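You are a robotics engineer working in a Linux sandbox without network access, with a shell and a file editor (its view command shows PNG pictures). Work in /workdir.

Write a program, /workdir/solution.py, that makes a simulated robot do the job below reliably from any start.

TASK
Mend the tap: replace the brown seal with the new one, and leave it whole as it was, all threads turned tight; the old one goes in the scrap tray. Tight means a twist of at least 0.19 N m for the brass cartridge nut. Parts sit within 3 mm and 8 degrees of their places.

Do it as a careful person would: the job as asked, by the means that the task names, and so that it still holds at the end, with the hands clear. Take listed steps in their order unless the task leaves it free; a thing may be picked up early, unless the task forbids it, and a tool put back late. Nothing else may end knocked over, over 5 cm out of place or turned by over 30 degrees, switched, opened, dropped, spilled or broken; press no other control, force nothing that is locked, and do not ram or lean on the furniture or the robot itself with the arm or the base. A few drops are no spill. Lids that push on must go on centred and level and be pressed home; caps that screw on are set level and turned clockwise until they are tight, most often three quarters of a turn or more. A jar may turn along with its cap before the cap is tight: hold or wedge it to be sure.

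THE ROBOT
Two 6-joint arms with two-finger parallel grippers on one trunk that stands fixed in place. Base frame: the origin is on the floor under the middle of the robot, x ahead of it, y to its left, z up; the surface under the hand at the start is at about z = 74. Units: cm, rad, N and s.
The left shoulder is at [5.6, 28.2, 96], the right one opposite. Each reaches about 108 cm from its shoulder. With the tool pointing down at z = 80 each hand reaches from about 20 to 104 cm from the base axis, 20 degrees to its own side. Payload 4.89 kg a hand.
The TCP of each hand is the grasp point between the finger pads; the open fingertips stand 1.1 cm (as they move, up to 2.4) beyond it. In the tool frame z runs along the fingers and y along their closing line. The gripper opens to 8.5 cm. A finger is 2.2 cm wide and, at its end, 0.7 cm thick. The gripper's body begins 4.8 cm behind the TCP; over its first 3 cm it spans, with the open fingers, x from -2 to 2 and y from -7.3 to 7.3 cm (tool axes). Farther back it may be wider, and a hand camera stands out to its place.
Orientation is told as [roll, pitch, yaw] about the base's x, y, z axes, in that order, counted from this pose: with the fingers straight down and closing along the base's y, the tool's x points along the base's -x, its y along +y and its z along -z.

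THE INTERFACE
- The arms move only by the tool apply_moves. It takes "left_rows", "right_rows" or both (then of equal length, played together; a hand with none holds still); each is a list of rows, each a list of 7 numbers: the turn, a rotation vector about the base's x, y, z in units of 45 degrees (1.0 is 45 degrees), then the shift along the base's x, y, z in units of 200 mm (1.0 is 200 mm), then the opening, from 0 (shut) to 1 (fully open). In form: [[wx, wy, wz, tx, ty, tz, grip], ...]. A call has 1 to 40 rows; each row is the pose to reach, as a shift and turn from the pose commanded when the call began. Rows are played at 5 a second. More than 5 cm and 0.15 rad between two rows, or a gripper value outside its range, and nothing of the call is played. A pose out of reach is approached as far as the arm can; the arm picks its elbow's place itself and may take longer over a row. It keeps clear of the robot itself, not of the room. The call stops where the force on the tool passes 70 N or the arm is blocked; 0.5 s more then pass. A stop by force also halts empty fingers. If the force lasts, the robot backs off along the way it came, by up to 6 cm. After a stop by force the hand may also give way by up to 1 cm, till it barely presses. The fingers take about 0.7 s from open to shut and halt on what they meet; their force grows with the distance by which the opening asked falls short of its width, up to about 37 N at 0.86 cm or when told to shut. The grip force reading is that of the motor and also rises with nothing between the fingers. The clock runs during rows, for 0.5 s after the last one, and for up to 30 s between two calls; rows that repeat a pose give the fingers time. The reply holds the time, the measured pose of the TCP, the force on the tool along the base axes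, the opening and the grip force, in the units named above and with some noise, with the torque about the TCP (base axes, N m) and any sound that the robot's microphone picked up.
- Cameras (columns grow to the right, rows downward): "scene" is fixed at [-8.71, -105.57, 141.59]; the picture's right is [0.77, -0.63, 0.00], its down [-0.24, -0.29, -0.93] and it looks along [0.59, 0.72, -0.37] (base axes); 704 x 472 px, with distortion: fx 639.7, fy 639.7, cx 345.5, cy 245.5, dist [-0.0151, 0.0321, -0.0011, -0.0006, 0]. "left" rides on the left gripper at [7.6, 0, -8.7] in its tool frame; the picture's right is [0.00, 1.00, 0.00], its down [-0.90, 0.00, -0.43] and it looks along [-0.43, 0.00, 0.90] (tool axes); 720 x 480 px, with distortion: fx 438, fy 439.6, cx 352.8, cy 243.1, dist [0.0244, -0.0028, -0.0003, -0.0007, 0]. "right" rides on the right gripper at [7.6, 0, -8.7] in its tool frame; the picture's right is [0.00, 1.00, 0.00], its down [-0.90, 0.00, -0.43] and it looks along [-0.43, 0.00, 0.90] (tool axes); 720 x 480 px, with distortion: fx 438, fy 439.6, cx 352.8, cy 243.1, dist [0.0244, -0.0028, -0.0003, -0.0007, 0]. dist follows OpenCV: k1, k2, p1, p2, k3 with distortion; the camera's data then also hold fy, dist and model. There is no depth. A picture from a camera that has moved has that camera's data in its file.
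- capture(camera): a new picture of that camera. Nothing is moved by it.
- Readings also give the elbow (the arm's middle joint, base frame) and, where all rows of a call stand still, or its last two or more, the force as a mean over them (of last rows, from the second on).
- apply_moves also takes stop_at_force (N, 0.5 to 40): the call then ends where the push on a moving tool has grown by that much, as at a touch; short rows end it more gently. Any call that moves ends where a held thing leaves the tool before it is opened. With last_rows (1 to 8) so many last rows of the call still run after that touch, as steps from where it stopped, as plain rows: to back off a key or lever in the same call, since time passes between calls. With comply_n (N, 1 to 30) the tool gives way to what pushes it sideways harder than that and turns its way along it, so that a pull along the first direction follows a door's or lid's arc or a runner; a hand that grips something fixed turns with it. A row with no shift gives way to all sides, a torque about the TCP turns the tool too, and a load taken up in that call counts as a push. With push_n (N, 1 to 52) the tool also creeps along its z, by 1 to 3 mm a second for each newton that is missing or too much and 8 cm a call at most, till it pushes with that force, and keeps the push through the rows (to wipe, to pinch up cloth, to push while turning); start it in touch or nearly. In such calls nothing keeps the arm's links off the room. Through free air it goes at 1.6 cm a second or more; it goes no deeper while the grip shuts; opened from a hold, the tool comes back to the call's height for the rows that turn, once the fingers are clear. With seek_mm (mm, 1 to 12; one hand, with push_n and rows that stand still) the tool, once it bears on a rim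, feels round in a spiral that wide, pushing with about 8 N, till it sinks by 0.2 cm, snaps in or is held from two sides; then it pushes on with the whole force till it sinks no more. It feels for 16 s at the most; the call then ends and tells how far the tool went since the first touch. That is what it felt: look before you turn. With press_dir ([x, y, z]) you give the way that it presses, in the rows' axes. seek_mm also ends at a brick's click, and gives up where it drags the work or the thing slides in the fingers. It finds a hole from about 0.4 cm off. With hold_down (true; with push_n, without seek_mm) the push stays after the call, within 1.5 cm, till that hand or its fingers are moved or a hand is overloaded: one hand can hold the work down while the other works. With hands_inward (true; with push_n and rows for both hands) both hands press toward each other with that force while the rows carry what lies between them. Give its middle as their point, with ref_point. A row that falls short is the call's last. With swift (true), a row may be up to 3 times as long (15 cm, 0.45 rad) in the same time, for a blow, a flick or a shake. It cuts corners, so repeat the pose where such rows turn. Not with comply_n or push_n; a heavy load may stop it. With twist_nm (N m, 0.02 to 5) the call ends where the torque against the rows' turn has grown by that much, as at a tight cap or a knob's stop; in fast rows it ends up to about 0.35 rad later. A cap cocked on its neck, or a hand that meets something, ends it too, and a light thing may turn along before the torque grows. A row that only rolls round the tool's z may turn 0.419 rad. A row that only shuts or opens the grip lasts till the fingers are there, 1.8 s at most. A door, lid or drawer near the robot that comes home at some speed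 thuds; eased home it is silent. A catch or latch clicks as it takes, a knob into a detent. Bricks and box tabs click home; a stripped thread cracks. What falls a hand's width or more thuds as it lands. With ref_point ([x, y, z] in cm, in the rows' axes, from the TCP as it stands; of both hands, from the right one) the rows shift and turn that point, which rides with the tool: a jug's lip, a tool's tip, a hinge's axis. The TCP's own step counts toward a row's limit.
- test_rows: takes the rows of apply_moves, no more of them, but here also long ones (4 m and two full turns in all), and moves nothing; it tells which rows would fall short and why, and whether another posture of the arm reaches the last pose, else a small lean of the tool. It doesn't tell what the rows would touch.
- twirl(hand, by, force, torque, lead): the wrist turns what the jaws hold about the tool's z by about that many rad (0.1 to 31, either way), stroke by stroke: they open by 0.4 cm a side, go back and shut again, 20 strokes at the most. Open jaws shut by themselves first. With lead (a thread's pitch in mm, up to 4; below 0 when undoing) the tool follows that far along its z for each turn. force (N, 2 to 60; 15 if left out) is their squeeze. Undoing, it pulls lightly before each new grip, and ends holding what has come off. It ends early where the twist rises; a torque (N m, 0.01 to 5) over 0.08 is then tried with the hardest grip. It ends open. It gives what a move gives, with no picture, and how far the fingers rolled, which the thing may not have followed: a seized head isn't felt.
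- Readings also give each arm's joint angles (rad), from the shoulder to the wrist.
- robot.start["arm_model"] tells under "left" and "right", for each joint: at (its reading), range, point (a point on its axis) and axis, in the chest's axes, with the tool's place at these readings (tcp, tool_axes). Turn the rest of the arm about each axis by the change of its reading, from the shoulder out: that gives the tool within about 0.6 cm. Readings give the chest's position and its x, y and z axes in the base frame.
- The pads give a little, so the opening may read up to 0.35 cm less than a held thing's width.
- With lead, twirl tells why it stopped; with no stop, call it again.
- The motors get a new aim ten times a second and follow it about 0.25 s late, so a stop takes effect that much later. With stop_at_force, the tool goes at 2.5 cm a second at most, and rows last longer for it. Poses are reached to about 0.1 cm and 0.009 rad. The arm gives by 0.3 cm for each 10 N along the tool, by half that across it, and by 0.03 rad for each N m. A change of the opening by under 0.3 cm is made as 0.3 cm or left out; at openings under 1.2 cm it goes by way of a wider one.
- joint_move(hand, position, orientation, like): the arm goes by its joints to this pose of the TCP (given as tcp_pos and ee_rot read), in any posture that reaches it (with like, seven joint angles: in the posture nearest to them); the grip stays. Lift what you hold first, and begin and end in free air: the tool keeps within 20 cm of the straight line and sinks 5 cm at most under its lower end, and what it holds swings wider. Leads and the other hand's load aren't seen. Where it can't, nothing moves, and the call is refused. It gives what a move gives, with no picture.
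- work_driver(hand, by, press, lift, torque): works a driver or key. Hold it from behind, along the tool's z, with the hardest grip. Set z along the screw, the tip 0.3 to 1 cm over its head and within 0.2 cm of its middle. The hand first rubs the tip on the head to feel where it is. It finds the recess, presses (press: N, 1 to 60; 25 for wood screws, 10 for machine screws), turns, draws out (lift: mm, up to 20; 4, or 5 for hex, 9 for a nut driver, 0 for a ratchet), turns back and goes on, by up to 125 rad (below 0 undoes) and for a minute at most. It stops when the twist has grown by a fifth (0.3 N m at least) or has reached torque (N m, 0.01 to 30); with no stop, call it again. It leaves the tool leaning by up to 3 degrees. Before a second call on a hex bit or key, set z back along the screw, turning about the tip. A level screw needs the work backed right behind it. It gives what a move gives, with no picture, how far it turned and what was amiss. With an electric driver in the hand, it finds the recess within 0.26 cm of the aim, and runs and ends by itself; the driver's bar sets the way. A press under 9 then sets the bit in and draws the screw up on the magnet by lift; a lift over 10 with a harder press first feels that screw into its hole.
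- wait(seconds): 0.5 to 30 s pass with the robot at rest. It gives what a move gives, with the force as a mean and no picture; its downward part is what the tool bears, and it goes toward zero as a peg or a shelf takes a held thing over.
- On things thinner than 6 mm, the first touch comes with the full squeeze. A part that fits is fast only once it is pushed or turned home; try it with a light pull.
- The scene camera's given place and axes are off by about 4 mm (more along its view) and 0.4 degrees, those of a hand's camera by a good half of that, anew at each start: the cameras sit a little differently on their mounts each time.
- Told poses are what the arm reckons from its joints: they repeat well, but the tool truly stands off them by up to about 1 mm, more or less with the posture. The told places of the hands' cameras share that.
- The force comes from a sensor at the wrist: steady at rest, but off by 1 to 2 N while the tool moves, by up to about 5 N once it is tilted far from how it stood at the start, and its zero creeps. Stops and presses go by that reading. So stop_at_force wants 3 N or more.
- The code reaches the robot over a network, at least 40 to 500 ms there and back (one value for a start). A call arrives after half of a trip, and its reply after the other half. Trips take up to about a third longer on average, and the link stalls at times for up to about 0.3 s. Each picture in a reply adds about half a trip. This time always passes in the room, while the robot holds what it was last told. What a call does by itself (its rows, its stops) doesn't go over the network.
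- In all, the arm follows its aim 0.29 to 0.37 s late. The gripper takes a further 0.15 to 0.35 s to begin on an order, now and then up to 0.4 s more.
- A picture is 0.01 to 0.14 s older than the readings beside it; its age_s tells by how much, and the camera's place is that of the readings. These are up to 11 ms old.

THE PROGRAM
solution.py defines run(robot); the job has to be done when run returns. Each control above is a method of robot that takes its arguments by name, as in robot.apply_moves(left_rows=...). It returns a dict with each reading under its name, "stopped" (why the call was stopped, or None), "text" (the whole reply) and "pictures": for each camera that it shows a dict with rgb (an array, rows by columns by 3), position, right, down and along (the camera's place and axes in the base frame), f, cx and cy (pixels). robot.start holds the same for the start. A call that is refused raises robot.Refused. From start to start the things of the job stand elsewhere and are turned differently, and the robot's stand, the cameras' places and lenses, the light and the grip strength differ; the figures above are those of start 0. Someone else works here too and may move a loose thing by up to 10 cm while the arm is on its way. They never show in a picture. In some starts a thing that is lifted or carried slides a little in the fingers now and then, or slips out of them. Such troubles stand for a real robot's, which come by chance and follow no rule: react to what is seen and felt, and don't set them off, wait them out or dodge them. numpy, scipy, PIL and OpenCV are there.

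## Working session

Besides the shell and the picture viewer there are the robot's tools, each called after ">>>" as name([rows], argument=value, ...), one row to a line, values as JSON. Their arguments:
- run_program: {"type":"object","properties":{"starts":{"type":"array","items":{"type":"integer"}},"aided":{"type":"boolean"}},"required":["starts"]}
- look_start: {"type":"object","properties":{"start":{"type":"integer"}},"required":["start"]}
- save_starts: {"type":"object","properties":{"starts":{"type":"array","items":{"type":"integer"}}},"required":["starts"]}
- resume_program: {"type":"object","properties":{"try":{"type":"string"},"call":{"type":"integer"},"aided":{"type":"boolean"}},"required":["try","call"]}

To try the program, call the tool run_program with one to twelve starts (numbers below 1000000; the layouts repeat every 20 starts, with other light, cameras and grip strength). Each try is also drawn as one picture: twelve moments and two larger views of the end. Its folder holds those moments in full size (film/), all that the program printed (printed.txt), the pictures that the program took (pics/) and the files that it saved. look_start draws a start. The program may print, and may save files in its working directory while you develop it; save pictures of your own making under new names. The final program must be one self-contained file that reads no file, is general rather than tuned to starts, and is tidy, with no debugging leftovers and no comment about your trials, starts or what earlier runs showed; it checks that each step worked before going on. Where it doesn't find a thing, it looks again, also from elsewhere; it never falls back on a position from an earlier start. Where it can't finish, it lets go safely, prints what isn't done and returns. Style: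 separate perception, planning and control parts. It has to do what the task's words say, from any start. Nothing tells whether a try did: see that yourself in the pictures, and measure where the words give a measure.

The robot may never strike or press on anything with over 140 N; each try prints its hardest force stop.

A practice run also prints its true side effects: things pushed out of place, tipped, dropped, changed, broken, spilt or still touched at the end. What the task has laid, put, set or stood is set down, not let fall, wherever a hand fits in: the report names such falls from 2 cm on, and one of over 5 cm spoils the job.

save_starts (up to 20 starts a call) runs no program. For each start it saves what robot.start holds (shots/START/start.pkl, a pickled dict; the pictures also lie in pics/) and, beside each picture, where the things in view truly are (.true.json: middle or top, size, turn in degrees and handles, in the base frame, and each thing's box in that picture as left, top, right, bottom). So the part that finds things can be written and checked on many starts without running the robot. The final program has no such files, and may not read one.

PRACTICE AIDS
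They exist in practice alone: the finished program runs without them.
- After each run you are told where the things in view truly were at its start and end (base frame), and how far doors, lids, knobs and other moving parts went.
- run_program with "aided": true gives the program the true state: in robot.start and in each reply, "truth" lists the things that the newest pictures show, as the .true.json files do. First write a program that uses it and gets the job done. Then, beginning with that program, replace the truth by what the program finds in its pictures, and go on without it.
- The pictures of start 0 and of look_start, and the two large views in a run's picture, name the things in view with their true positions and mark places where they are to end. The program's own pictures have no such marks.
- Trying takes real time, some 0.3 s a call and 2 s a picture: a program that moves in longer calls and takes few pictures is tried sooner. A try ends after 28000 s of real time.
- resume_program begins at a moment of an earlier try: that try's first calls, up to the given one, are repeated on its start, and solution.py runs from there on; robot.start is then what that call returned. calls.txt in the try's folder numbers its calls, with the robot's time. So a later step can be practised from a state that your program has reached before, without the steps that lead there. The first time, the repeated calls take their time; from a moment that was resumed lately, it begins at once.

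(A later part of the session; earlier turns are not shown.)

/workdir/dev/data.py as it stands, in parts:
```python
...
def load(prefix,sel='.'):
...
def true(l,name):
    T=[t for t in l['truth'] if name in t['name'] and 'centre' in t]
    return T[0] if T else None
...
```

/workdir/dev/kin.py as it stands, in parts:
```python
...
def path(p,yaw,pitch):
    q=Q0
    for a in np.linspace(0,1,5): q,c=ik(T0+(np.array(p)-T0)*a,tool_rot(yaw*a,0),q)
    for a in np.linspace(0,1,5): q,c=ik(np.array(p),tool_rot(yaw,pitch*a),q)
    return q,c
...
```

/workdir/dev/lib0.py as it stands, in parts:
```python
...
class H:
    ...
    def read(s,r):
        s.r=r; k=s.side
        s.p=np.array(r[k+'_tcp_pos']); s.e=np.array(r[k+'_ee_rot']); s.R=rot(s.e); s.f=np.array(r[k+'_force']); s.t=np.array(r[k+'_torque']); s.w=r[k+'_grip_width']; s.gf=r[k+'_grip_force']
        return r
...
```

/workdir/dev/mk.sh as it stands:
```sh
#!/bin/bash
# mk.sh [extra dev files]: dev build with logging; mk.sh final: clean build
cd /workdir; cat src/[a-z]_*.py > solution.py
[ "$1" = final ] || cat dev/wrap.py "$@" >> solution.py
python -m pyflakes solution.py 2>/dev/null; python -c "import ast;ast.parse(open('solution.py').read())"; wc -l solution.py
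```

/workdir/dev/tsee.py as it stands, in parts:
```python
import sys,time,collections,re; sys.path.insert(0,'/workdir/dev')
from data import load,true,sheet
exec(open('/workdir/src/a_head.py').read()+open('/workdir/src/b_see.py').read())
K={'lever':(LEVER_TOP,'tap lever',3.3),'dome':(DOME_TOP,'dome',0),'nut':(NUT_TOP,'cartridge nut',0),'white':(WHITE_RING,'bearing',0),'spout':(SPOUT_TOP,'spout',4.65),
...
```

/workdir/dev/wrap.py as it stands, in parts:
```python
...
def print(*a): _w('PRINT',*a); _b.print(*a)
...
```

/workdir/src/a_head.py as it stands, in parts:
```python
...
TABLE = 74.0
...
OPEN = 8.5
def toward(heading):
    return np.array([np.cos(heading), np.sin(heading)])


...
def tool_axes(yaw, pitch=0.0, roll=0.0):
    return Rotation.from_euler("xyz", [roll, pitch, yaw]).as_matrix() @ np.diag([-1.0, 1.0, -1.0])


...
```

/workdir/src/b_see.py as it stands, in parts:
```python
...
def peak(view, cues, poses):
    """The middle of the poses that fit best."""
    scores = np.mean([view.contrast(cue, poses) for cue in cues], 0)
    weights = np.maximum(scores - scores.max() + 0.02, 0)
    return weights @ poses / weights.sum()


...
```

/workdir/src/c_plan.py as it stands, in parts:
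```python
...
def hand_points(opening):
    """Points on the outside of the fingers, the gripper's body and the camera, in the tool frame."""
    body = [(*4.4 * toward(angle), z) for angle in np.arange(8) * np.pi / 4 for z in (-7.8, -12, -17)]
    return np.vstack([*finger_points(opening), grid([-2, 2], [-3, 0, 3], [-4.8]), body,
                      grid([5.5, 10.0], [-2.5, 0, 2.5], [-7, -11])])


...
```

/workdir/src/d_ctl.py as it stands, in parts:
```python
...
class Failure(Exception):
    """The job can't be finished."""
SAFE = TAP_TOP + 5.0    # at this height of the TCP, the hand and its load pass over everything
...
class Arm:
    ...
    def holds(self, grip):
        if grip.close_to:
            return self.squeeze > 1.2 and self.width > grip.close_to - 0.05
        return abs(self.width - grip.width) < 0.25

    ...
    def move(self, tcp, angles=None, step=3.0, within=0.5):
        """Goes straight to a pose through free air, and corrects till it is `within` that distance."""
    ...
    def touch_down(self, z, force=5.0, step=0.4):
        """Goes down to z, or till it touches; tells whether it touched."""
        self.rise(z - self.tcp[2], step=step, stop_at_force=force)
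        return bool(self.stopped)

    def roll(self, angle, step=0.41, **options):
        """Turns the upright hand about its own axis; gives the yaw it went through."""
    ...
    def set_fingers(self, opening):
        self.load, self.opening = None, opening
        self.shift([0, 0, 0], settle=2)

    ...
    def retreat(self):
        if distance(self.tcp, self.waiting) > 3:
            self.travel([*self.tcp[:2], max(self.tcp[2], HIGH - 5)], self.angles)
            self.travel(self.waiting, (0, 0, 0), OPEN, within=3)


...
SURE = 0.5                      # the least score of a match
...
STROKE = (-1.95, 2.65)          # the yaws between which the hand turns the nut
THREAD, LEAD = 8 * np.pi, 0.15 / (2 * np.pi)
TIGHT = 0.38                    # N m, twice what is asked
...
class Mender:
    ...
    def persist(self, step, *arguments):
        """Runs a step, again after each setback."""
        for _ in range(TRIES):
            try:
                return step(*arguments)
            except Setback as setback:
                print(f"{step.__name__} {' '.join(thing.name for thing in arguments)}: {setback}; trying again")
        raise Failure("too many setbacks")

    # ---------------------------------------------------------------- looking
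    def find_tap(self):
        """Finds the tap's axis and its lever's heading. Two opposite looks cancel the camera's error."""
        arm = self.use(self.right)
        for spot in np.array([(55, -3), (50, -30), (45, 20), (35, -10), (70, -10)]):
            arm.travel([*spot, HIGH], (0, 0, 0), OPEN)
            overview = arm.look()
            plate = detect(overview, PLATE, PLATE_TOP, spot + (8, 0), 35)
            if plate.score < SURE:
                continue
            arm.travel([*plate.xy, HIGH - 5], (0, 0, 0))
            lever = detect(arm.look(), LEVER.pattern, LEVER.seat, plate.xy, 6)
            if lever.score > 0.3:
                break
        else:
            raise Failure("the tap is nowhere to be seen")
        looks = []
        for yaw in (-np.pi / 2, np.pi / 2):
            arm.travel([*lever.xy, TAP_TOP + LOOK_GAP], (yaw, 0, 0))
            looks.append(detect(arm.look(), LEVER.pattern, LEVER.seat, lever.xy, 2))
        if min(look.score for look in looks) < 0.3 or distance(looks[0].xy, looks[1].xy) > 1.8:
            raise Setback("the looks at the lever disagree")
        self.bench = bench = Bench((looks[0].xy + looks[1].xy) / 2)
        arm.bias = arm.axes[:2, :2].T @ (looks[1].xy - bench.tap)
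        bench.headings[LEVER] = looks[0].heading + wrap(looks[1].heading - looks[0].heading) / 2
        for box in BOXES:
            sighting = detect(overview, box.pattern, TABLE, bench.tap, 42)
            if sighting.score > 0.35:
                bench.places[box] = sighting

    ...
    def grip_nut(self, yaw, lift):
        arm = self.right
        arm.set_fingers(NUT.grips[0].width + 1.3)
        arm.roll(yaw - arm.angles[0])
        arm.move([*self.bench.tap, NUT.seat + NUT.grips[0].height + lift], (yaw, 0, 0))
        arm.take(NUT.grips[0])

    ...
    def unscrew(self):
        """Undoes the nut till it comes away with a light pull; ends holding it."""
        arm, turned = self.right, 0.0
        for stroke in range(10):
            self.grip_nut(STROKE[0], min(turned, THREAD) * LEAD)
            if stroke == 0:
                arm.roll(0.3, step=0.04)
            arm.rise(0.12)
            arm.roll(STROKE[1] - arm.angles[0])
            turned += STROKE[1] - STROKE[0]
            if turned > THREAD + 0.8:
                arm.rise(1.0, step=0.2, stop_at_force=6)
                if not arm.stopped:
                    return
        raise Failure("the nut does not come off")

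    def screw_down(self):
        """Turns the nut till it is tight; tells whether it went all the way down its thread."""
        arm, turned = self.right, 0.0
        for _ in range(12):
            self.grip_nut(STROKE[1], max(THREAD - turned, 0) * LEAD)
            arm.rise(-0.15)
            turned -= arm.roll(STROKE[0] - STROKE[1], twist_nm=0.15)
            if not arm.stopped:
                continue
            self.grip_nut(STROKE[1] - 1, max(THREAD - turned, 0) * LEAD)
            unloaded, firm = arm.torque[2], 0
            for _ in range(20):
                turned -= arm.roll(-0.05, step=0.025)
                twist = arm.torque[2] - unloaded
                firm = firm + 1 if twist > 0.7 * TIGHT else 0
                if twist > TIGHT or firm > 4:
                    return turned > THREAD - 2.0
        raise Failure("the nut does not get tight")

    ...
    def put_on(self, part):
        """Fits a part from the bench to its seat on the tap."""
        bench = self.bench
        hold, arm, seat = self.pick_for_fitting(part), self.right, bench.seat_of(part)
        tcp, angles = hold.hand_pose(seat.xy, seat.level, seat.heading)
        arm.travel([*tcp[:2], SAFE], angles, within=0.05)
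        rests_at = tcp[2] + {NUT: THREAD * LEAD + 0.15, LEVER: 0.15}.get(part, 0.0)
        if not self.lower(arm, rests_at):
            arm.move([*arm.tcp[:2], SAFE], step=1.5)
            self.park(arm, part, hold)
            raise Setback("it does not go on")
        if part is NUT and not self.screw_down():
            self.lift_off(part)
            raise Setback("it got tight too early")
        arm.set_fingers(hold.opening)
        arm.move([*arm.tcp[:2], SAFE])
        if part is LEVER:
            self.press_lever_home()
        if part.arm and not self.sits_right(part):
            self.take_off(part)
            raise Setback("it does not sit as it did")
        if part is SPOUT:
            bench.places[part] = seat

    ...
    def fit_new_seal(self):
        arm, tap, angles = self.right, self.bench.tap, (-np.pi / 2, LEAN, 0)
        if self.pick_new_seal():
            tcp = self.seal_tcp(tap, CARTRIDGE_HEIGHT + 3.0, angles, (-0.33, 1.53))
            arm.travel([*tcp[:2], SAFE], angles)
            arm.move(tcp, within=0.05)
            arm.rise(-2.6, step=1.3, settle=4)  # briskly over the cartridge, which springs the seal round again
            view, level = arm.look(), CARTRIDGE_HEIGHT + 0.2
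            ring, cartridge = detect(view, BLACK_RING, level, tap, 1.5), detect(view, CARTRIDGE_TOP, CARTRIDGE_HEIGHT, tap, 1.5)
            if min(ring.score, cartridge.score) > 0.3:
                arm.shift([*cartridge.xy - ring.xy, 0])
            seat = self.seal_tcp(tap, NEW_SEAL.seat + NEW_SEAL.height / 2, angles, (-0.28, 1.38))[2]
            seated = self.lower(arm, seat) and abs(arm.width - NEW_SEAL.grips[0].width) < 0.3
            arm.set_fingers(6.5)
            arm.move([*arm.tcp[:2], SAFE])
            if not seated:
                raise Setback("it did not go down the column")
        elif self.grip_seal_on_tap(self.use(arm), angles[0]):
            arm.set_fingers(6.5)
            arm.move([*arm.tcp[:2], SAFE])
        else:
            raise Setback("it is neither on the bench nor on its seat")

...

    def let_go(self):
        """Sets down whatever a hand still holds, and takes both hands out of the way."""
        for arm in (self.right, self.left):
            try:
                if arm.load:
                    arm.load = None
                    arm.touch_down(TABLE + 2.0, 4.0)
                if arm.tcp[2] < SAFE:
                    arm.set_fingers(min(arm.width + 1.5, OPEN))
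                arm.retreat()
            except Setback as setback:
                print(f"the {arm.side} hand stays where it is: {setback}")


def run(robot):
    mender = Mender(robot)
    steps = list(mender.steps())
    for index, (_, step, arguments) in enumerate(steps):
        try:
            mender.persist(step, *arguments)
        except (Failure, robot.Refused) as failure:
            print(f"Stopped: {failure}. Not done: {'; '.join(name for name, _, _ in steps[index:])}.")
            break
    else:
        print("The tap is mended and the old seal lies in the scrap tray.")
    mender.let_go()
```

```bash
cd /workdir; sed -n '185,197p;328,397p' runs/038_start3/log.txt | cut -c1-190
```

```text
161 R pick_new_seal 380.4 p[53.01, -27.74, 78.48] e[-0.0, 0.89, -2.15] f[-1.5, 1.0, 1.7] tz-0.26 a3.2 w3.33 g3.6 [53.5, -27.0, 77.2] T0 Y147 in[-0.44, 0.01, 1.49]  
162 R fit_new_seal 382.7 p[53.01, -27.77, 95.05] e[-0.01, 0.9, -2.16] f[-1.4, 0.7, 1.6] tz-0.24 a3.2 w3.33 g3.2 [53.5, -27.0, 93.8] T0 Y147 in[-0.41, -0.01, 1.49]  
163 R fit_new_seal 385.9 p[62.96, -1.87, 94.91] e[0.01, 0.91, -1.56] f[-0.9, 0.1, 2.8] tz-0.18 a3.2 w3.33 g3.4 [63.0, -1.0, 93.6] T1 Y-180 in[-0.49, 0.03, 1.49]  
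164 R fit_new_seal 387.4 p[62.99, -1.97, 91.77] e[0.0, 0.9, -1.57] f[-0.2, 0.1, 2.6] tz-0.09 a3.2 w3.33 g3.0 [63.0, -1.1, 90.5] T0 Y-180 in[-0.45, 0.01, 1.47]  
165 R fit_new_seal 388.7 p[63.0, -1.87, 91.68] e[-0.01, 0.9, -1.58] f[-0.8, 0.2, 2.0] tz-0.13 a3.2 w3.33 g3.2 [63.0, -1.0, 90.4] T0 Y-180 in[-0.46, 0.01, 1.48]  
166 R fit_new_seal 390.0 p[62.99, -1.87, 91.8] e[0.0, 0.9, -1.56] f[-0.8, 0.3, 1.9] tz-0.15 a3.2 w3.33 g3.6 [63.0, -1.0, 90.5] T0 Y-180 in[-0.47, 0.01, 1.49]  
167 R fit_new_seal 391.3 p[62.97, -1.96, 91.69] e[0.0, 0.9, -1.56] f[-0.8, 0.5, 1.9] tz-0.15 a3.2 w3.33 g3.1 [63.0, -1.1, 90.4] T0 Y-180 in[-0.47, 0.03, 1.48]  
168 R fit_new_seal 393.4 p[62.96, -1.99, 89.02] e[-0.0, 0.9, -1.58] f[-1.0, 0.1, 2.0] tz-0.15 a3.2 w5.25 g37.1 [63.0, -1.3, 87.9] T3 Y-180 in[-0.45, 0.04, 1.24]  
169 LOOK fit_new_seal
  SEE new seal [63.07, -1.16] L87.7 h-174.9 score 0.98 err[-0.02, 0.03] 5.1 T3 z87.9
  SEE ['CARTRIDGE_TOP'] [63.08, -0.78] L87.5 h-173.8 score 0.91 
170 R fit_new_seal 395.3 p[63.0, -1.59, 89.02] e[-0.0, 0.9, -1.58] f[-1.2, 0.1, 1.9] tz-0.19 a3.2 w5.28 g36.4 [63.0, -1.0, 87.9] T3 Y-180 in[-0.51, -0.0, 1.16]  
171 R lower 401.0 p[62.99, -1.58, 80.13] e[-0.0, 0.9, -1.58] f[-0.6, 0.4, 2.2] tz-0.12 a3.2 w5.28 g37.1 [63.0, -1.0, 79.0] T0 Y-180 in[-0.53, 0.01, 1.16] SR 25  force on the tool changed by 
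294 R put_on 678.3 p[62.99, -0.88, 86.56] e[0.0, -0.0, 1.35] f[0.2, 0.1, 0.3] tz-0.03 a6.9 w6.91 g0.0 [63.0, -1.0, 85.0] T0 Y103 in[0.12, -0.04, 1.56]  
295 R put_on 680.0 p[62.99, -0.89, 95.04] e[0.0, 0.0, 1.37] f[-0.4, -0.1, 0.0] tz-0.05 a6.9 w6.91 g0.1 [63.0, -1.0, 85.0] T0 Y103 in[0.06, -0.03, 10.04]  
AXIS [62.98 -0.92] [0.18 0.09] {'lever': np.float64(179.6), 'spout': np.float64(129.6), 'nut': np.float64(180.0)}
STEP put_on dome
296 R look_closely 683.5 p[35.06, 18.25, 94.96] e[0.0, -0.0, 0.0] f[-0.2, -0.5, -0.2] tz-0.02 a8.5 w8.51 g0.1 [35.0, 18.2, 75.8] T0 Y-179 in[0.12, -0.05, 19.16]  
297 R look_closely 685.8 p[34.98, 18.19, 84.64] e[0.0, -0.0, 0.0] f[0.7, -0.4, 0.4] tz-0.01 a8.5 w8.51 g0.0 [35.0, 18.2, 75.8] T0 Y-179 in[0.01, 0.01, 8.84]  
298 LOOK put_on>pick_for_fitting>find>look_closely
  SEE dome [34.8, 18.41] L74.0 h-105.7 score 0.67 err[-0.02, 0.13] 73.3 T0 z75.8
299 R reach_for 688.0 p[35.02, 18.29, 81.47] e[0.0, 0.01, -0.02] f[0.1, -0.4, 0.8] tz-0.01 a7.6 w7.65 g0.1 [35.0, 18.2, 75.8] T0 Y-179 in[-0.02, -0.09, 5.67]  
300 R reach_for 690.9 p[35.03, 18.3, 76.98] e[0.0, 0.0, -0.02] f[-0.3, 0.9, 0.0] tz-0.02 a7.6 w7.65 g0.1 [35.0, 18.2, 75.8] T0 Y-179 in[0.02, -0.1, 1.18]  
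301 R pick_anyhow 693.0 p[35.02, 18.3, 76.98] e[0.0, 0.01, -0.02] f[0.0, 0.8, 0.4] tz-0.02 a0.0 w5.6 g36.4 [35.0, 18.2, 75.8] T0 Y-179 in[0.01, -0.1, 1.18]  
302 R lay_down 694.9 p[34.95, 18.09, 82.07] e[0.0, -0.0, 0.0] f[-0.1, -0.8, -0.6] tz-0.05 a0.0 w5.6 g36.2 [35.0, 18.0, 80.9] T1 Y-178 in[-0.05, -0.09, 1.17]  
303 R lay_down 699.6 p[34.98, 18.09, 76.97] e[0.0, -0.0, 0.0] f[0.4, 0.1, 1.0] tz-0.02 a0.0 w5.6 g36.6 [35.0, 18.0, 75.8] T0 Y-178 in[-0.02, -0.09, 1.17] SR 20  force on the tool changed by 
304 R lay_down 702.1 p[34.97, 18.09, 76.97] e[0.0, -0.0, 0.0] f[0.1, 0.0, 0.8] tz-0.01 a7.6 w7.55 g0.0 [35.0, 18.0, 75.8] T0 Y-178 in[-0.03, -0.09, 1.17]  
305 R lay_down 703.6 p[34.95, 18.11, 82.99] e[0.0, -0.0, 0.0] f[0.7, -0.4, -0.2] tz-0.05 a7.6 w7.62 g0.1 [35.0, 18.0, 75.8] T0 Y-178 in[-0.02, -0.12, 7.19]  
306 R look_closely 705.6 p[34.98, 18.06, 84.61] e[-0.0, 0.0, 0.0] f[0.2, 0.1, 0.1] tz-0.02 a8.5 w8.51 g0.0 [35.0, 18.0, 75.8] T0 Y-178 in[-0.06, -0.03, 8.81]  
307 LOOK put_on>pick_for_fitting>find>look_closely
  SEE dome [34.75, 18.26] L74.0 h-162.1 score 0.68 err[-0.07, 0.17] 15.9 T0 z75.8
308 R reach_for 707.7 p[34.95, 18.15, 81.5] e[0.0, -0.0, 0.05] f[0.5, -0.5, 0.6] tz-0.03 a7.6 w7.65 g0.1 [35.0, 18.0, 75.8] T0 Y-178 in[-0.03, -0.17, 5.7]  
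309 R reach_for 710.8 p[34.97, 18.19, 76.97] e[0.0, -0.0, 0.05] f[-0.2, 0.4, 0.7] tz-0.02 a7.6 w7.65 g0.0 [35.0, 18.0, 75.8] T0 Y-178 in[-0.02, -0.19, 1.17]  
310 R pick_anyhow 713.4 p[34.97, 18.2, 76.98] e[0.0, -0.0, 0.05] f[-0.2, 0.0, 1.1] tz-0.01 a0.0 w5.6 g36.6 [35.0, 18.1, 75.8] T0 Y-178 in[-0.02, -0.1, 1.18]  
311 R lay_down 715.3 p[34.91, 18.04, 82.01] e[-0.0, 0.0, 0.0] f[-0.3, -0.6, 0.2] tz-0.04 a0.0 w5.6 g36.1 [34.9, 18.0, 80.8] T0 Y179 in[0.01, -0.04, 1.21]  
312 R lay_down 720.1 p[34.95, 18.09, 76.98] e[-0.0, -0.0, 0.0] f[-0.1, -0.8, 1.3] tz-0.01 a0.0 w5.6 g36.8 [35.0, 18.0, 75.8] T0 Y179 in[-0.05, -0.09, 1.18] SR 20  force on the tool changed b
313 R lay_down 722.0 p[34.95, 18.08, 76.98] e[-0.0, -0.0, 0.0] f[-0.1, -0.7, 0.5] tz-0.01 a7.6 w7.62 g0.0 [35.0, 18.0, 75.8] T0 Y179 in[-0.05, -0.08, 1.18]  
314 R lay_down 723.5 p[34.94, 18.08, 83.0] e[-0.0, -0.0, 0.0] f[0.1, -0.1, 0.1] tz-0.02 a7.6 w7.62 g0.0 [35.0, 18.0, 75.8] T0 Y179 in[-0.05, -0.07, 7.2]  
315 R look_closely 725.5 p[35.0, 18.05, 84.55] e[-0.0, -0.0, 0.0] f[-0.2, -0.1, 0.0] tz-0.04 a8.5 w8.51 g0.1 [35.0, 18.0, 75.8] T0 Y179 in[0.02, -0.03, 8.75]  
316 LOOK put_on>pick_for_fitting>find>look_closely
  SEE dome [34.72, 18.27] L74.0 h-62.1 score 0.69 err[-0.1, 0.18] -61.1 T0 z75.8
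317 R reach_for 727.7 p[34.83, 18.22, 81.56] e[0.0, 0.0, -0.04] f[0.5, 0.0, -0.3] tz-0.04 a7.6 w7.65 g0.1 [35.0, 18.0, 75.8] T0 Y179 in[-0.18, -0.24, 5.76]  
318 R reach_for 729.0 p[34.93, 18.19, 81.47] e[-0.0, 0.0, -0.04] f[0.1, 0.2, 0.2] tz-0.01 a7.6 w7.65 g0.0 [35.0, 18.0, 75.8] T0 Y179 in[-0.09, -0.17, 5.67]  
319 R reach_for 731.9 p[34.97, 18.16, 77.05] e[-0.0, 0.0, -0.04] f[-0.4, 0.6, 0.1] tz-0.02 a7.6 w7.65 g0.1 [35.0, 18.0, 75.8] T0 Y179 in[-0.04, -0.15, 1.25]  
320 R pick_anyhow 734.1 p[34.97, 18.16, 77.06] e[-0.0, 0.0, -0.04] f[0.1, 0.3, 0.1] tz-0.02 a0.0 w5.6 g37.2 [35.0, 18.1, 75.8] T0 Y179 in[-0.03, -0.06, 1.26]  
321 R lay_down 736.0 p[34.99, 18.06, 81.94] e[-0.0, 0.0, -0.0] f[0.4, 0.0, -0.9] tz0.0 a0.0 w5.6 g36.7 [35.0, 18.0, 80.7] T0 Y-179 in[-0.01, -0.06, 1.24]  
322 R lay_down 740.5 p[34.99, 18.06, 77.06] e[-0.0, 0.0, -0.0] f[0.6, 0.2, 1.3] tz0.01 a0.0 w5.6 g36.6 [35.0, 18.0, 75.8] T0 Y-179 in[-0.01, -0.06, 1.26] SR 19  force on the tool changed by 
323 R lay_down 742.5 p[34.98, 18.05, 77.06] e[-0.0, 0.0, -0.0] f[0.2, 0.0, 0.6] tz0.0 a7.6 w7.62 g0.0 [35.0, 18.0, 75.8] T0 Y-179 in[-0.02, -0.04, 1.26]  
324 R lay_down 744.0 p[34.98, 18.05, 83.09] e[-0.0, 0.0, -0.0] f[0.3, 0.3, -0.3] tz-0.02 a7.6 w7.62 g0.2 [35.0, 18.0, 75.8] T0 Y-179 in[-0.02, -0.04, 7.29]  
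325 R look_closely 745.3 p[34.97, 18.06, 84.57] e[-0.0, 0.0, -0.0] f[0.7, -0.5, -0.2] tz-0.04 a8.5 w8.51 g0.0 [35.0, 18.0, 75.8] T0 Y-179 in[-0.03, -0.04, 8.77]  
326 LOOK put_on>pick_for_fitting>find>look_closely
  SEE dome [34.76, 18.21] L74.0 h-153.8 score 0.68 err[-0.06, 0.12] 25.2 T0 z75.8
327 R reach_for 747.5 p[34.97, 18.11, 81.48] e[0.0, 0.0, -0.06] f[-0.3, -0.1, 1.0] tz-0.02 a7.6 w7.65 g0.1 [35.0, 18.0, 75.8] T0 Y-179 in[-0.05, -0.13, 5.68]  
328 R reach_for 750.4 p[34.92, 18.18, 77.03] e[0.0, 0.0, -0.06] f[0.4, 0.0, 0.0] tz0.01 a7.6 w7.65 g0.1 [35.0, 18.0, 75.8] T0 Y-179 in[-0.09, -0.18, 1.23]  
329 R pick_anyhow 752.5 p[34.92, 18.17, 77.04] e[0.0, 0.0, -0.06] f[0.3, 0.1, -0.3] tz0.0 a0.0 w5.57 g36.4 [35.0, 18.1, 75.8] T0 Y-179 in[-0.09, -0.07, 1.24]  
330 R lay_down 754.4 p[34.96, 18.04, 81.94] e[-0.0, 0.0, -0.0] f[-0.1, -0.3, -0.7] tz-0.03 a0.0 w5.57 g36.8 [35.1, 18.0, 80.7] T0 Y-175 in[-0.14, -0.04, 1.24]  
331 R lay_down 758.9 p[34.98, 18.07, 77.04] e[0.0, 0.0, -0.0] f[-0.3, -0.3, 1.1] tz-0.01 a0.0 w5.57 g36.4 [35.1, 18.0, 75.8] T0 Y-175 in[-0.12, -0.07, 1.24] SR 19  force on the tool changed 
332 R lay_down 761.2 p[34.98, 18.07, 77.04] e[0.0, 0.0, -0.0] f[-0.2, -0.3, 0.5] tz-0.01 a7.6 w7.68 g0.1 [35.1, 18.0, 75.8] T0 Y-175 in[-0.12, -0.07, 1.24]  
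333 R lay_down 762.9 p[34.95, 18.06, 83.06] e[0.0, 0.0, -0.0] f[-0.6, 0.3, -0.6] tz-0.02 a7.6 w7.68 g0.0 [35.1, 18.0, 75.8] T0 Y-175 in[-0.15, -0.06, 7.26]  
334 R look_closely 764.9 p[35.08, 18.04, 84.61] e[0.0, 0.0, -0.0] f[0.0, 0.4, -0.6] tz-0.02 a8.5 w8.51 g0.0 [35.1, 18.0, 75.8] T0 Y-175 in[-0.02, -0.04, 8.81]  
335 LOOK put_on>pick_for_fitting>find>look_closely
  SEE dome [34.85, 18.25] L74.0 h-167.6 score 0.69 err[-0.08, 0.16] 7.4 T0 z75.8
336 R reach_for 767.0 p[35.01, 18.24, 81.49] e[-0.0, 0.0, -0.04] f[-0.3, 0.0, 0.6] tz-0.01 a7.6 w7.65 g0.1 [35.1, 18.0, 75.8] T0 Y-175 in[-0.11, -0.22, 5.69]  
337 R reach_for 768.4 p[34.98, 18.14, 81.49] e[-0.0, 0.0, -0.04] f[-0.2, -0.2, 0.7] tz-0.02 a7.6 w7.65 g0.1 [35.1, 18.0, 75.8] T0 Y-175 in[-0.14, -0.12, 5.69]  
338 R reach_for 771.3 p[34.99, 18.12, 77.02] e[-0.0, 0.0, -0.04] f[0.3, 0.2, -0.7] tz-0.02 a7.6 w7.65 g0.1 [35.1, 18.0, 75.8] T0 Y-175 in[-0.12, -0.11, 1.22]  
339 R pick_anyhow 773.9 p[34.99, 18.11, 77.02] e[-0.0, 0.0, -0.04] f[0.5, 0.4, -0.3] tz-0.01 a0.0 w5.57 g36.4 [35.1, 18.0, 75.8] T0 Y-175 in[-0.12, -0.1, 1.22]  
340 R lay_down 775.7 p[34.97, 18.09, 81.95] e[0.0, -0.01, -0.01] f[0.4, 0.1, -0.6] tz-0.05 a0.0 w5.57 g36.1 [35.1, 18.0, 80.8] T1 Y-173 in[-0.12, -0.09, 1.15]  
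341 R lay_down 780.3 p[34.95, 18.08, 77.01] e[0.0, -0.01, -0.01] f[0.4, 0.5, 0.5] tz0.0 a0.0 w5.57 g36.7 [35.1, 18.0, 75.8] T0 Y-173 in[-0.14, -0.08, 1.21] SR 19  force on the tool changed b
342 R lay_down 782.4 p[34.95, 18.08, 77.01] e[0.0, -0.01, -0.01] f[0.1, 0.2, -0.1] tz0.0 a7.6 w7.68 g0.0 [35.1, 18.0, 75.8] T0 Y-173 in[-0.14, -0.08, 1.21]  
343 R lay_down 784.0 p[34.94, 18.05, 83.01] e[0.0, -0.01, -0.01] f[-0.4, 0.4, -0.2] tz-0.03 a7.6 w7.68 g0.0 [35.1, 18.0, 75.8] T0 Y-173 in[-0.11, -0.08, 7.21]  
344 R look_closely 785.3 p[35.03, 18.13, 84.61] e[-0.0, 0.0, 0.0] f[0.3, -0.3, 0.4] tz-0.02 a8.5 w8.51 g0.0 [35.1, 18.0, 75.8] T0 Y-173 in[-0.1, -0.11, 8.81]  
345 LOOK put_on>pick_for_fitting>find>look_closely
  SEE dome [34.81, 18.25] L74.0 h-166.0 score 0.65 err[-0.11, 0.17] 7.0 T0 z75.8
346 R reach_for 787.9 p[35.01, 18.09, 95.04] e[-0.0, -0.0, 0.0] f[0.7, -0.2, -0.8] tz-0.02 a8.5 w8.51 g0.0 [35.1, 18.0, 75.8] T0 Y-173 in[0.01, -0.03, 19.24]  
347 R reach_for 791.6 p[35.01, 18.16, 94.97] e[0.0, 0.0, 1.57] f[-0.1, 0.1, 0.7] tz-0.01 a7.6 w7.65 g0.1 [35.1, 18.0, 75.8] T0 Y-173 in[0.16, -0.09, 19.17]  
348 R reach_for 794.1 p[34.98, 18.19, 81.49] e[0.0, 0.0, 1.57] f[0.9, -0.3, 0.5] tz-0.02 a7.6 w7.65 g0.0 [35.1, 18.0, 75.8] T0 Y-173 in[0.17, -0.13, 5.69]  
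349 R reach_for 797.0 p[35.01, 18.2, 77.04] e[0.0, 0.0, 1.57] f[0.6, 0.6, 0.7] tz-0.01 a7.6 w7.65 g0.0 [35.1, 18.0, 75.8] T0 Y-173 in[0.2, -0.09, 1.24]  
350 R pick_for_fitting 799.1 p[35.0, 18.2, 77.04] e[0.0, 0.0, 1.57] f[0.9, 0.4, 0.8] tz-0.01 a0.0 w5.57 g36.2 [35.1, 18.0, 75.8] T0 Y-173 in[0.2, -0.1, 1.24]  
351 R pick_for_fitting 801.0 p[35.0, 18.2, 77.04] e[0.0, 0.0, 1.57] f[0.7, 0.4, 0.6] tz0.0 a7.6 w7.68 g0.0 [35.1, 18.0, 75.8] T0 Y-173 in[0.2, -0.1, 1.24]  
352 R pick_for_fitting 803.0 p[34.99, 18.21, 77.04] e[0.0, 0.0, -0.0] f[-0.2, 0.5, 0.8] tz-0.01 a7.6 w7.68 g0.0 [35.1, 18.0, 75.8] T0 Y-173 in[-0.12, -0.21, 1.24]  
353 R pick_for_fitting 805.1 p[34.99, 18.21, 77.06] e[0.0, 0.0, -0.0] f[0.2, 0.5, 0.6] tz0.0 a0.0 w5.57 g36.8 [35.0, 18.1, 75.8] T0 Y-173 in[-0.02, -0.11, 1.26]  
354 R put_on 807.4 p[34.96, 18.2, 94.92] e[0.0, -0.0, -0.0] f[0.6, -0.8, -0.5] tz-0.03 a0.0 w5.57 g36.0 [35.0, 18.1, 93.7] T0 Y-173 in[-0.04, -0.1, 1.22]  
355 R put_on 810.9 p[62.98, -0.89, 94.98] e[-0.0, 0.0, -0.0] f[0.8, 0.3, -0.3] tz0.01 a0.0 w5.57 g36.3 [63.0, -1.0, 93.8] T0 Y-173 in[-0.02, -0.1, 1.18]  
```

```bash
cd /workdir; cat > dev/rep.py <<'E'
def rep(f,*pairs):
    f='/workdir/src/'+f; s=open(f).read()
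    for a,b in zip(pairs[::2],pairs[1::2]):
        assert s.count(a)==1,(s.count(a),a)
        s=s.replace(a,b)
    open(f,'w').write(s)
E
python - <<'E'
import sys; sys.path.insert(0,'/workdir/dev')
from rep import rep
rep('b_see.py','''    return weights @ poses / weights.sum()''','''    return poses[0] + weights @ (poses - poses[0]) / weights.sum()''')
rep('d_ctl.py','''            if not arm.stopped:
                continue
            self.grip_nut(STROKE[1] - 1, max(THREAD - turned, 0) * LEAD)
            unloaded, firm = arm.torque[2], 0
            for _ in range(20):
                turned -= arm.roll(-0.05, step=0.025)
                twist = arm.torque[2] - unloaded
                firm = firm + 1 if twist > 0.7 * TIGHT else 0
                if twist > TIGHT or firm > 4:
                    return turned > THREAD - 2.0
        raise Failure("the nut does not get tight")
''','''            if not arm.stopped:
                continue
            for _ in range(4):
                play = self.snug_up(max(THREAD - turned, 0) * LEAD)
                turned += play
                if play < 0.08:
                    return turned > THREAD - 2.0
                if play > 0.9:
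                    break
        raise Failure("the nut does not get tight")
''','''    def screw_down(self):
        """Turns the nut till it is tight; tells whether it went all the way down its thread."""
''','''    def snug_up(self, lift):
        """Takes a fresh grip and turns slowly till the twist is TIGHT; gives the angle the nut went freely."""
        arm, play, firm = self.right, 0.0, 0
        self.grip_nut(STROKE[1] - 1, lift)
        unloaded = arm.torque[2]
        while play < 1.0 and firm < 5:
            turned = -arm.roll(-0.05, step=0.025)
            twist = arm.torque[2] - unloaded
            if twist > TIGHT:
                break
            if twist > 0.7 * TIGHT:     # a weak grip slips before TIGHT
                firm += 1
            else:
                play += max(turned, 0.02)
        return play

    def screw_down(self):
        """Turns the nut till a fresh grip finds it tight; tells whether it went all the way down its thread."""
''','''            if plate.score < SURE:''','''            if plate.score < 0.25:''',
'''angles, within=0.05)
        rests_at''','''angles, within=0.07)
        rests_at''','''arm.move(tcp, within=0.05)''','''arm.move(tcp, within=0.1)''',
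'''{setback}; trying again")
''','''{setback}; trying again")
                self.free_hands()
''','''    def let_go(self):
        """Sets down whatever a hand still holds, and takes both hands out of the way."""
        for arm in (self.right, self.left):
            try:
                if arm.load:
                    arm.load = None
                    arm.touch_down(TABLE + 2.0, 4.0)
                if arm.tcp[2] < SAFE:
                    arm.set_fingers(min(arm.width + 1.5, OPEN))
                arm.retreat()
''','''    def free_hands(self):
        """Sets down, right where it is, whatever a hand still holds."""
        for arm in (self.right, self.left):
            if arm.load:
                arm.load = None
                arm.touch_down(TABLE + 2.0, 4.0)
                arm.set_fingers(min(arm.width + 2.0, OPEN))

    def stand_clear(self):
        self.free_hands()
        for arm in (self.right, self.left):
            try:
                arm.retreat()
''','''    mender.let_go()''','''    mender.stand_clear()''')
E
sed -i 's/^    t=T\[0\]; az=np.radians(t\[.yaw.\]-90);/    t=T[0]; az=np.radians(t["yaw"]-(0 if name in("scrap tray","seal rest") else 90));/' dev/wrap.py; dev/mk.sh; cat > dev/t2.py <<'E'
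import sys,json,pickle
exec(''.join(open(f'/workdir/src/{f}').read() for f in('a_head.py','b_see.py','c_plan.py')))
for s in range(20):
    T={t['name']:t for k in('right','left','scene') for d in (s,) for t in json.load(open(f'/workdir/shots/{d}/pics/000_{k}.true.json'))['things'] if 'centre' in t}
    L=T.get('tap leaflet'); r=T.get('seal rest'); tap=np.array(T['chrome dome']['centre'][:2])
    if not L or not r: print(s,'?',bool(L),bool(r)); continue
    yaw=np.radians(r['yaw']); n=toward(np.radians(L['yaw']+90)); c=np.array(L['centre'][:2]); foot=c-n*L['size'][1]/2
    out=[]
    for tcp,ang in (([*r['centre'][:2],83.1],(0,0,0)),(np.array([*r['centre'][:2],75.8])-tool_axes(yaw,.9)@[-.33,0,1.53],(yaw,.9,0))):
        P=np.vstack([hand_points(8.5),[(*5.8*toward(a),z) for a in np.arange(8)*np.pi/4 for z in(-18,-24,-30)]])@tool_axes(*ang).T+tcp
        d=(foot-P[:,:2])@n+np.maximum(P[:,2]-75,0)*0.3
        out.append(round(d.min(),1))
    print(s,'rest',(np.array(r['centre'][:2])-tap).round(1),r['yaw'],'foot dist',round((foot-r['centre'][:2])@n,1),L['yaw'],'gaps',out)
E
python dev/t2.py
```

```text
1094 solution.py
0 ? False True
1 ? False True
2 ? False True
3 rest [ -9.5 -26.1] -123.0 foot dist 24.7 -80.0 gaps [np.float64(24.8), np.float64(21.3)]
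4 ? False True
5 rest [-11.  -18.3] -86.0 foot dist 21.5 -101.0 gaps [np.float64(21.5), np.float64(13.9)]
6 ? False True
7 ? False True
8 ? False True
9 rest [  3.4 -28.7] -87.0 foot dist 6.4 -93.0 gaps [np.float64(6.8), np.float64(-0.2)]
10 ? False True
11 ? False True
12 ? False False
13 ? False True
14 ? False True
15 ? False True
16 ? False True
17 ? False True
18 rest [ -1.4 -26.5] -101.0 foot dist 8.2 -93.0 gaps [np.float64(8.6), np.float64(3.1)]
19 ? False True
```

```bash
cd /workdir && ls && wc -l src/*.py dev/*.py && cat dev/mk.sh && cat src/a_head.py src/b_see.py
```

```text
dev
pics
runs
shots
solution.py
src
start0
   50 src/a_head.py
  159 src/b_see.py
  202 src/c_plan.py
  635 src/d_ctl.py
  163 dev/aided1.py
   46 dev/ctl.py
   24 dev/data.py
  171 dev/e.py
   16 dev/ev.py
   34 dev/kin.py
   49 dev/lib0.py
   23 dev/m.py
   27 dev/ortho.py
    6 dev/rep.py
   62 dev/strip.py
   26 dev/t.py
   13 dev/t2.py
  175 dev/thr.py
   27 dev/tsee.py
   48 dev/wrap.py
 1956 total
#!/bin/bash
# mk.sh [extra dev files]: dev build with logging; mk.sh final: clean build
cd /workdir; cat src/[a-z]_*.py > solution.py
[ "$1" = final ] || cat dev/wrap.py "$@" >> solution.py
python -m pyflakes solution.py 2>/dev/null; python -c "import ast;ast.parse(open('solution.py').read())"; wc -l solution.py
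"""Mends the tap: strips it, swaps the brown seal for the new one and builds it up again.

Lengths are in cm and angles in rad, in the base frame. A heading is a direction on the table,
counted from the x axis. A hand's angles are its (yaw, pitch, roll); at yaw 0 its camera is on the
robot's side, and a positive pitch leans the hand away from its camera's side, camera on top.
"""

from dataclasses import dataclass, replace

import cv2
import numpy as np
from scipy.spatial.transform import Rotation

TABLE = 74.0
PLATE_TOP = TABLE + 1.2
TRAY_FLOOR = TABLE + 0.4
RAIL_TOP = TABLE + 1.4
TAP_TOP = TABLE + 16.0
OPEN = 8.5


def toward(heading):
    return np.array([np.cos(heading), np.sin(heading)])


def wrap(angle):
    return (angle + np.pi) % (2 * np.pi) - np.pi


def distance(a, b):
    return np.linalg.norm(np.subtract(a, b), axis=-1)


def grid(*axes):
    return np.stack(np.meshgrid(*axes, indexing="ij"), -1).reshape(-1, len(axes))


def tool_axes(yaw, pitch=0.0, roll=0.0):
    return Rotation.from_euler("xyz", [roll, pitch, yaw]).as_matrix() @ np.diag([-1.0, 1.0, -1.0])


def finger_points(opening):
    """Corners of the two fingers with their links, in the tool frame."""
    tip = 2.4 - 1.3 * (opening / OPEN) ** 2.5
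    inner = opening / 2
    outline = [(1.1, inner, tip), (1.1, inner + 0.8, tip), (1.2, inner, tip - 3.7),
               (1.4, inner + 1.9, tip - 3.7), (2.0, inner + 2.8, -4.8), (2.0, inner + 3.0, -6.5)]
    return [np.array([(sx * x, sy * y, z) for x, y, z in outline for sx in (-1, 1)]) for sy in (-1, 1)]


# ======================================================================================
# Perception
# ======================================================================================

def ramp(values, zero, one):
    return np.clip((values - zero) / (one - zero), 0, 1)


class View:
    """A hand camera's picture, as one map for each kind of surface.

    Colours are taken relative to the wooden top, which cancels brightness and colour cast.
    Chrome that faces up mirrors the ceiling and so counts as grey. `hidden` holds the corner
    points of the solids that are known to be in the way; the pixels they cover are ignored.
    """

    def __init__(self, picture, hidden):
        self.camera = picture
        rgb = cv2.GaussianBlur(picture["rgb"].astype(np.float32), (0, 0), 1.0)
        red, green, blue = np.log(rgb + 4).transpose(2, 0, 1)
        warmth, tint, shade = red - blue, green - (red + blue) / 2, (red + green + blue) / 3
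        wood = np.abs(tint - np.median(tint[tint > np.percentile(tint, 40)])) < 0.08
        wood &= np.abs(warmth - np.percentile(warmth[wood], 70, method="nearest")) < 0.15
        warmth, tint, shade = (values - np.median(values[wood]) for values in (warmth, tint, shade))
        grey = ramp(warmth, -0.06, -0.38) * ramp(warmth, -0.85, -0.62)
        self.maps = {
            "grey": grey,
            "white": grey * ramp(shade, -0.8, -0.3),
            "black": grey * ramp(shade, -0.1, -0.55),
            "dark": ramp(shade, 0.0, -1.1),
            "blue": ramp(warmth, -0.55, -0.8),
            "red": ramp(tint, -0.12, -0.27),
            "brass": ramp(warmth, 0.08, 0.3) * ramp(tint, 0.03, 0.12),
            "brown": ramp(warmth, 0.03, 0.16) * ramp(tint, -0.25, -0.13) * ramp(tint, 0.12, 0.05),
        }
        self.free = np.ones(grey.shape, np.uint8)
        for solid in hidden:
            corners = np.stack(self.project(solid), -1)
            cv2.fillConvexPoly(self.free, cv2.convexHull(corners.astype(np.int32)), 0)

    def project(self, points):
        camera = self.camera
        rays = points - np.array(camera["position"])
        depth = np.maximum(rays @ np.array(camera["along"]), 0.1)
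        x, y = (np.clip(rays @ np.array(camera[axis]) / depth, -2, 2) for axis in ("right", "down"))
        k1, k2, p1, p2, k3 = camera.get("dist", [0] * 5)
        r2 = np.minimum(x * x + y * y, 1.5)
        gain = 1 + r2 * (k1 + r2 * (k2 + r2 * k3))
        column = camera["f"] * (x * gain + 2 * p1 * x * y + p2 * (r2 + 2 * x * x)) + camera["cx"]
        row = camera.get("fy", camera["f"]) * (y * gain + 2 * p2 * x * y + p1 * (r2 + 2 * y * y)) + camera["cy"]
        return column.astype(np.float32), row.astype(np.float32)

    def share(self, surface, points, poses):
        """For each pose (x, y, z, heading): how much of `points` shows the surface; NaN if too few are seen."""
        cos, sin = np.cos(poses[:, 3:]), np.sin(poses[:, 3:])
        x, y, z = points.T
        placed = np.stack([x * cos - y * sin, x * sin + y * cos, z + 0 * cos], -1) + poses[:, None, :3]
        pixels = self.project(placed)
        seen = cv2.remap(self.free, *pixels, cv2.INTER_NEAREST)
        values = cv2.remap(self.maps[surface], *pixels, cv2.INTER_LINEAR) * seen
        return np.where(seen.mean(1) > 0.55, values.sum(1) / np.maximum(seen.sum(1), 1), np.nan)

    def contrast(self, cue, poses):
        """For each pose, from -1 to 1: how well the picture bears the cue out."""
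        batches = np.array_split(poses, 1 + len(poses) // 10000)
        scores = [self.share(cue.surface, cue.inside, batch) - self.share(cue.surface, cue.outside, batch)
                  for batch in batches]
        return np.nan_to_num(np.concatenate(scores))


@dataclass(frozen=True)
class Cue:
    """Points of a thing (x along its heading, z above its underside) that do and don't show a surface."""
    surface: str
    inside: np.ndarray
    outside: np.ndarray


def round_cue(surface, height, inside, outside, gap=0.0):
    """Circles of the given radii, less a gap on either side of the heading."""
    angles = gap + (np.arange(24) + 0.5) / 24 * 2 * (np.pi - gap)
    return Cue(surface, *(np.array([(*radius * toward(angle), height) for radius in radii for angle in angles])
                          for radii in (inside, outside)))


def arm_cue(surface, height, start, end, half_width):
    along, sides = np.linspace(start, end, 12), np.array([[-1], [1]])
    return Cue(surface, *(grid(along, (sides * (half_width + np.array(steps))).ravel(), [height])
                          for steps in ((-0.3, -0.12), (0.12, 0.3))))


def box_cue(surface, height, length, width):
    steps = np.linspace(-0.9, 0.9, 9)
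    rim = np.vstack([grid(steps, [-1, 1]), grid([-1, 1], steps)])
    return Cue(surface, *(np.array([(*point * (np.array([length, width]) / 2 + margin), height)
                                    for point in rim for margin in margins])
                          for margins in ((-0.7, -0.25), (0.25, 0.7))))


# A pattern is a tuple of cues. Its first cue looks the same at any heading and picks the candidates.
PLATE = (round_cue("blue", 0.0, (4.0, 4.8), (9.5, 10.5)),)
TRAY = (round_cue("red", 1.5, (4.0, 5.0), (11.0, 12.0)), box_cue("red", 1.8, 17.0, 12.0))
REST = (round_cue("brown", 0.7, (1.2, 3.1), (6.2, 6.8)), box_cue("brown", 0.5, 9.0, 7.0))
LEVER_TOP = (round_cue("grey", 2.55, (1.7, 1.88), (2.12, 2.3), gap=0.65), arm_cue("grey", 2.5, 4.8, 8.4, 0.93),
             Cue("red", grid([3.7, 3.9, 4.1], [-0.3], [2.55]), grid([3.7, 3.9, 4.1], [0.4], [2.55])))
DOME_TOP = (round_cue("grey", 3.6, (1.6, 1.85, 2.1), (0.8, 1.15, 3.1)),
            round_cue("dark", 3.6, (0.2, 0.6), (1.6, 1.9)))
NUT_TOP = (round_cue("brass", 3.0, (1.6, 1.9, 2.15), (2.6, 2.9, 3.2)),)
WHITE_RING = (round_cue("white", 0.4, (2.3, 2.5), (1.85, 2.95)),)
SPOUT_ARM = arm_cue("grey", 3.35, 4.5, 10.5, 1.2)
SPOUT_TOP = (round_cue("grey", 3.4, (2.27, 2.45), (1.95, 2.77), gap=0.5), SPOUT_ARM)
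CARTRIDGE_TOP = (round_cue("grey", 0.0, (1.05, 1.23), (1.47, 1.62)),)
BLACK_RING = (round_cue("black", 0.35, (2.3, 2.5), (1.85, 2.95)),)
BROWN_RING = (round_cue("brown", 0.35, (2.32, 2.52), (1.85, 3.0)),)


@dataclass(frozen=True)
class Sighting:
    xy: np.ndarray
    level: float
    heading: float
    score: float


def peak(view, cues, poses):
    """The middle of the poses that fit best."""
    scores = np.mean([view.contrast(cue, poses) for cue in cues], 0)
    weights = np.maximum(scores - scores.max() + 0.02, 0)
    return poses[0] + weights @ (poses - poses[0]) / weights.sum()


def best_heading(view, cues, xy, level):
    poses = grid(xy[:1], xy[1:], [level], np.linspace(-np.pi, np.pi, 180, endpoint=False))
    coarse = poses[np.mean([view.contrast(cue, poses) for cue in cues], 0).argmax()]
    return peak(view, cues, coarse + grid([0], [0], [0], np.linspace(-0.1, 0.1, 41)))


def sighting_at(view, cues, pose):
    return Sighting(pose[:2], pose[2], wrap(pose[3]), min(view.contrast(cue, pose[None])[0] for cue in cues))


def detect(view, pattern, level, centre, reach):
    """The best match of a thing that stands at `level` within `reach` of `centre`."""
    size = np.abs(pattern[0].outside[:, :2]).max()
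    steps = np.arange(-reach, reach, size / 12)
    poses = grid(centre[0] + steps, centre[1] + steps, [level], [0.0])
    scores = view.contrast(pattern[0], poses)
    matches = []
    for _ in range(4):
        pose = poses[scores.argmax()]
        scores[distance(poses[:, :2], pose[:2]) < size] = -1
        for span in (size / 4, size / 10, size / 25):
            shifts = np.linspace(-span, span, 11)
            pose = best_heading(view, pattern, pose[:2], level)
            pose = peak(view, pattern[:2], pose + grid(shifts, shifts, [0], np.array([-0.1, 0, 0.1]) * span))
        matches.append(sighting_at(view, pattern, pose))
    return max(matches, key=lambda match: match.score)
```

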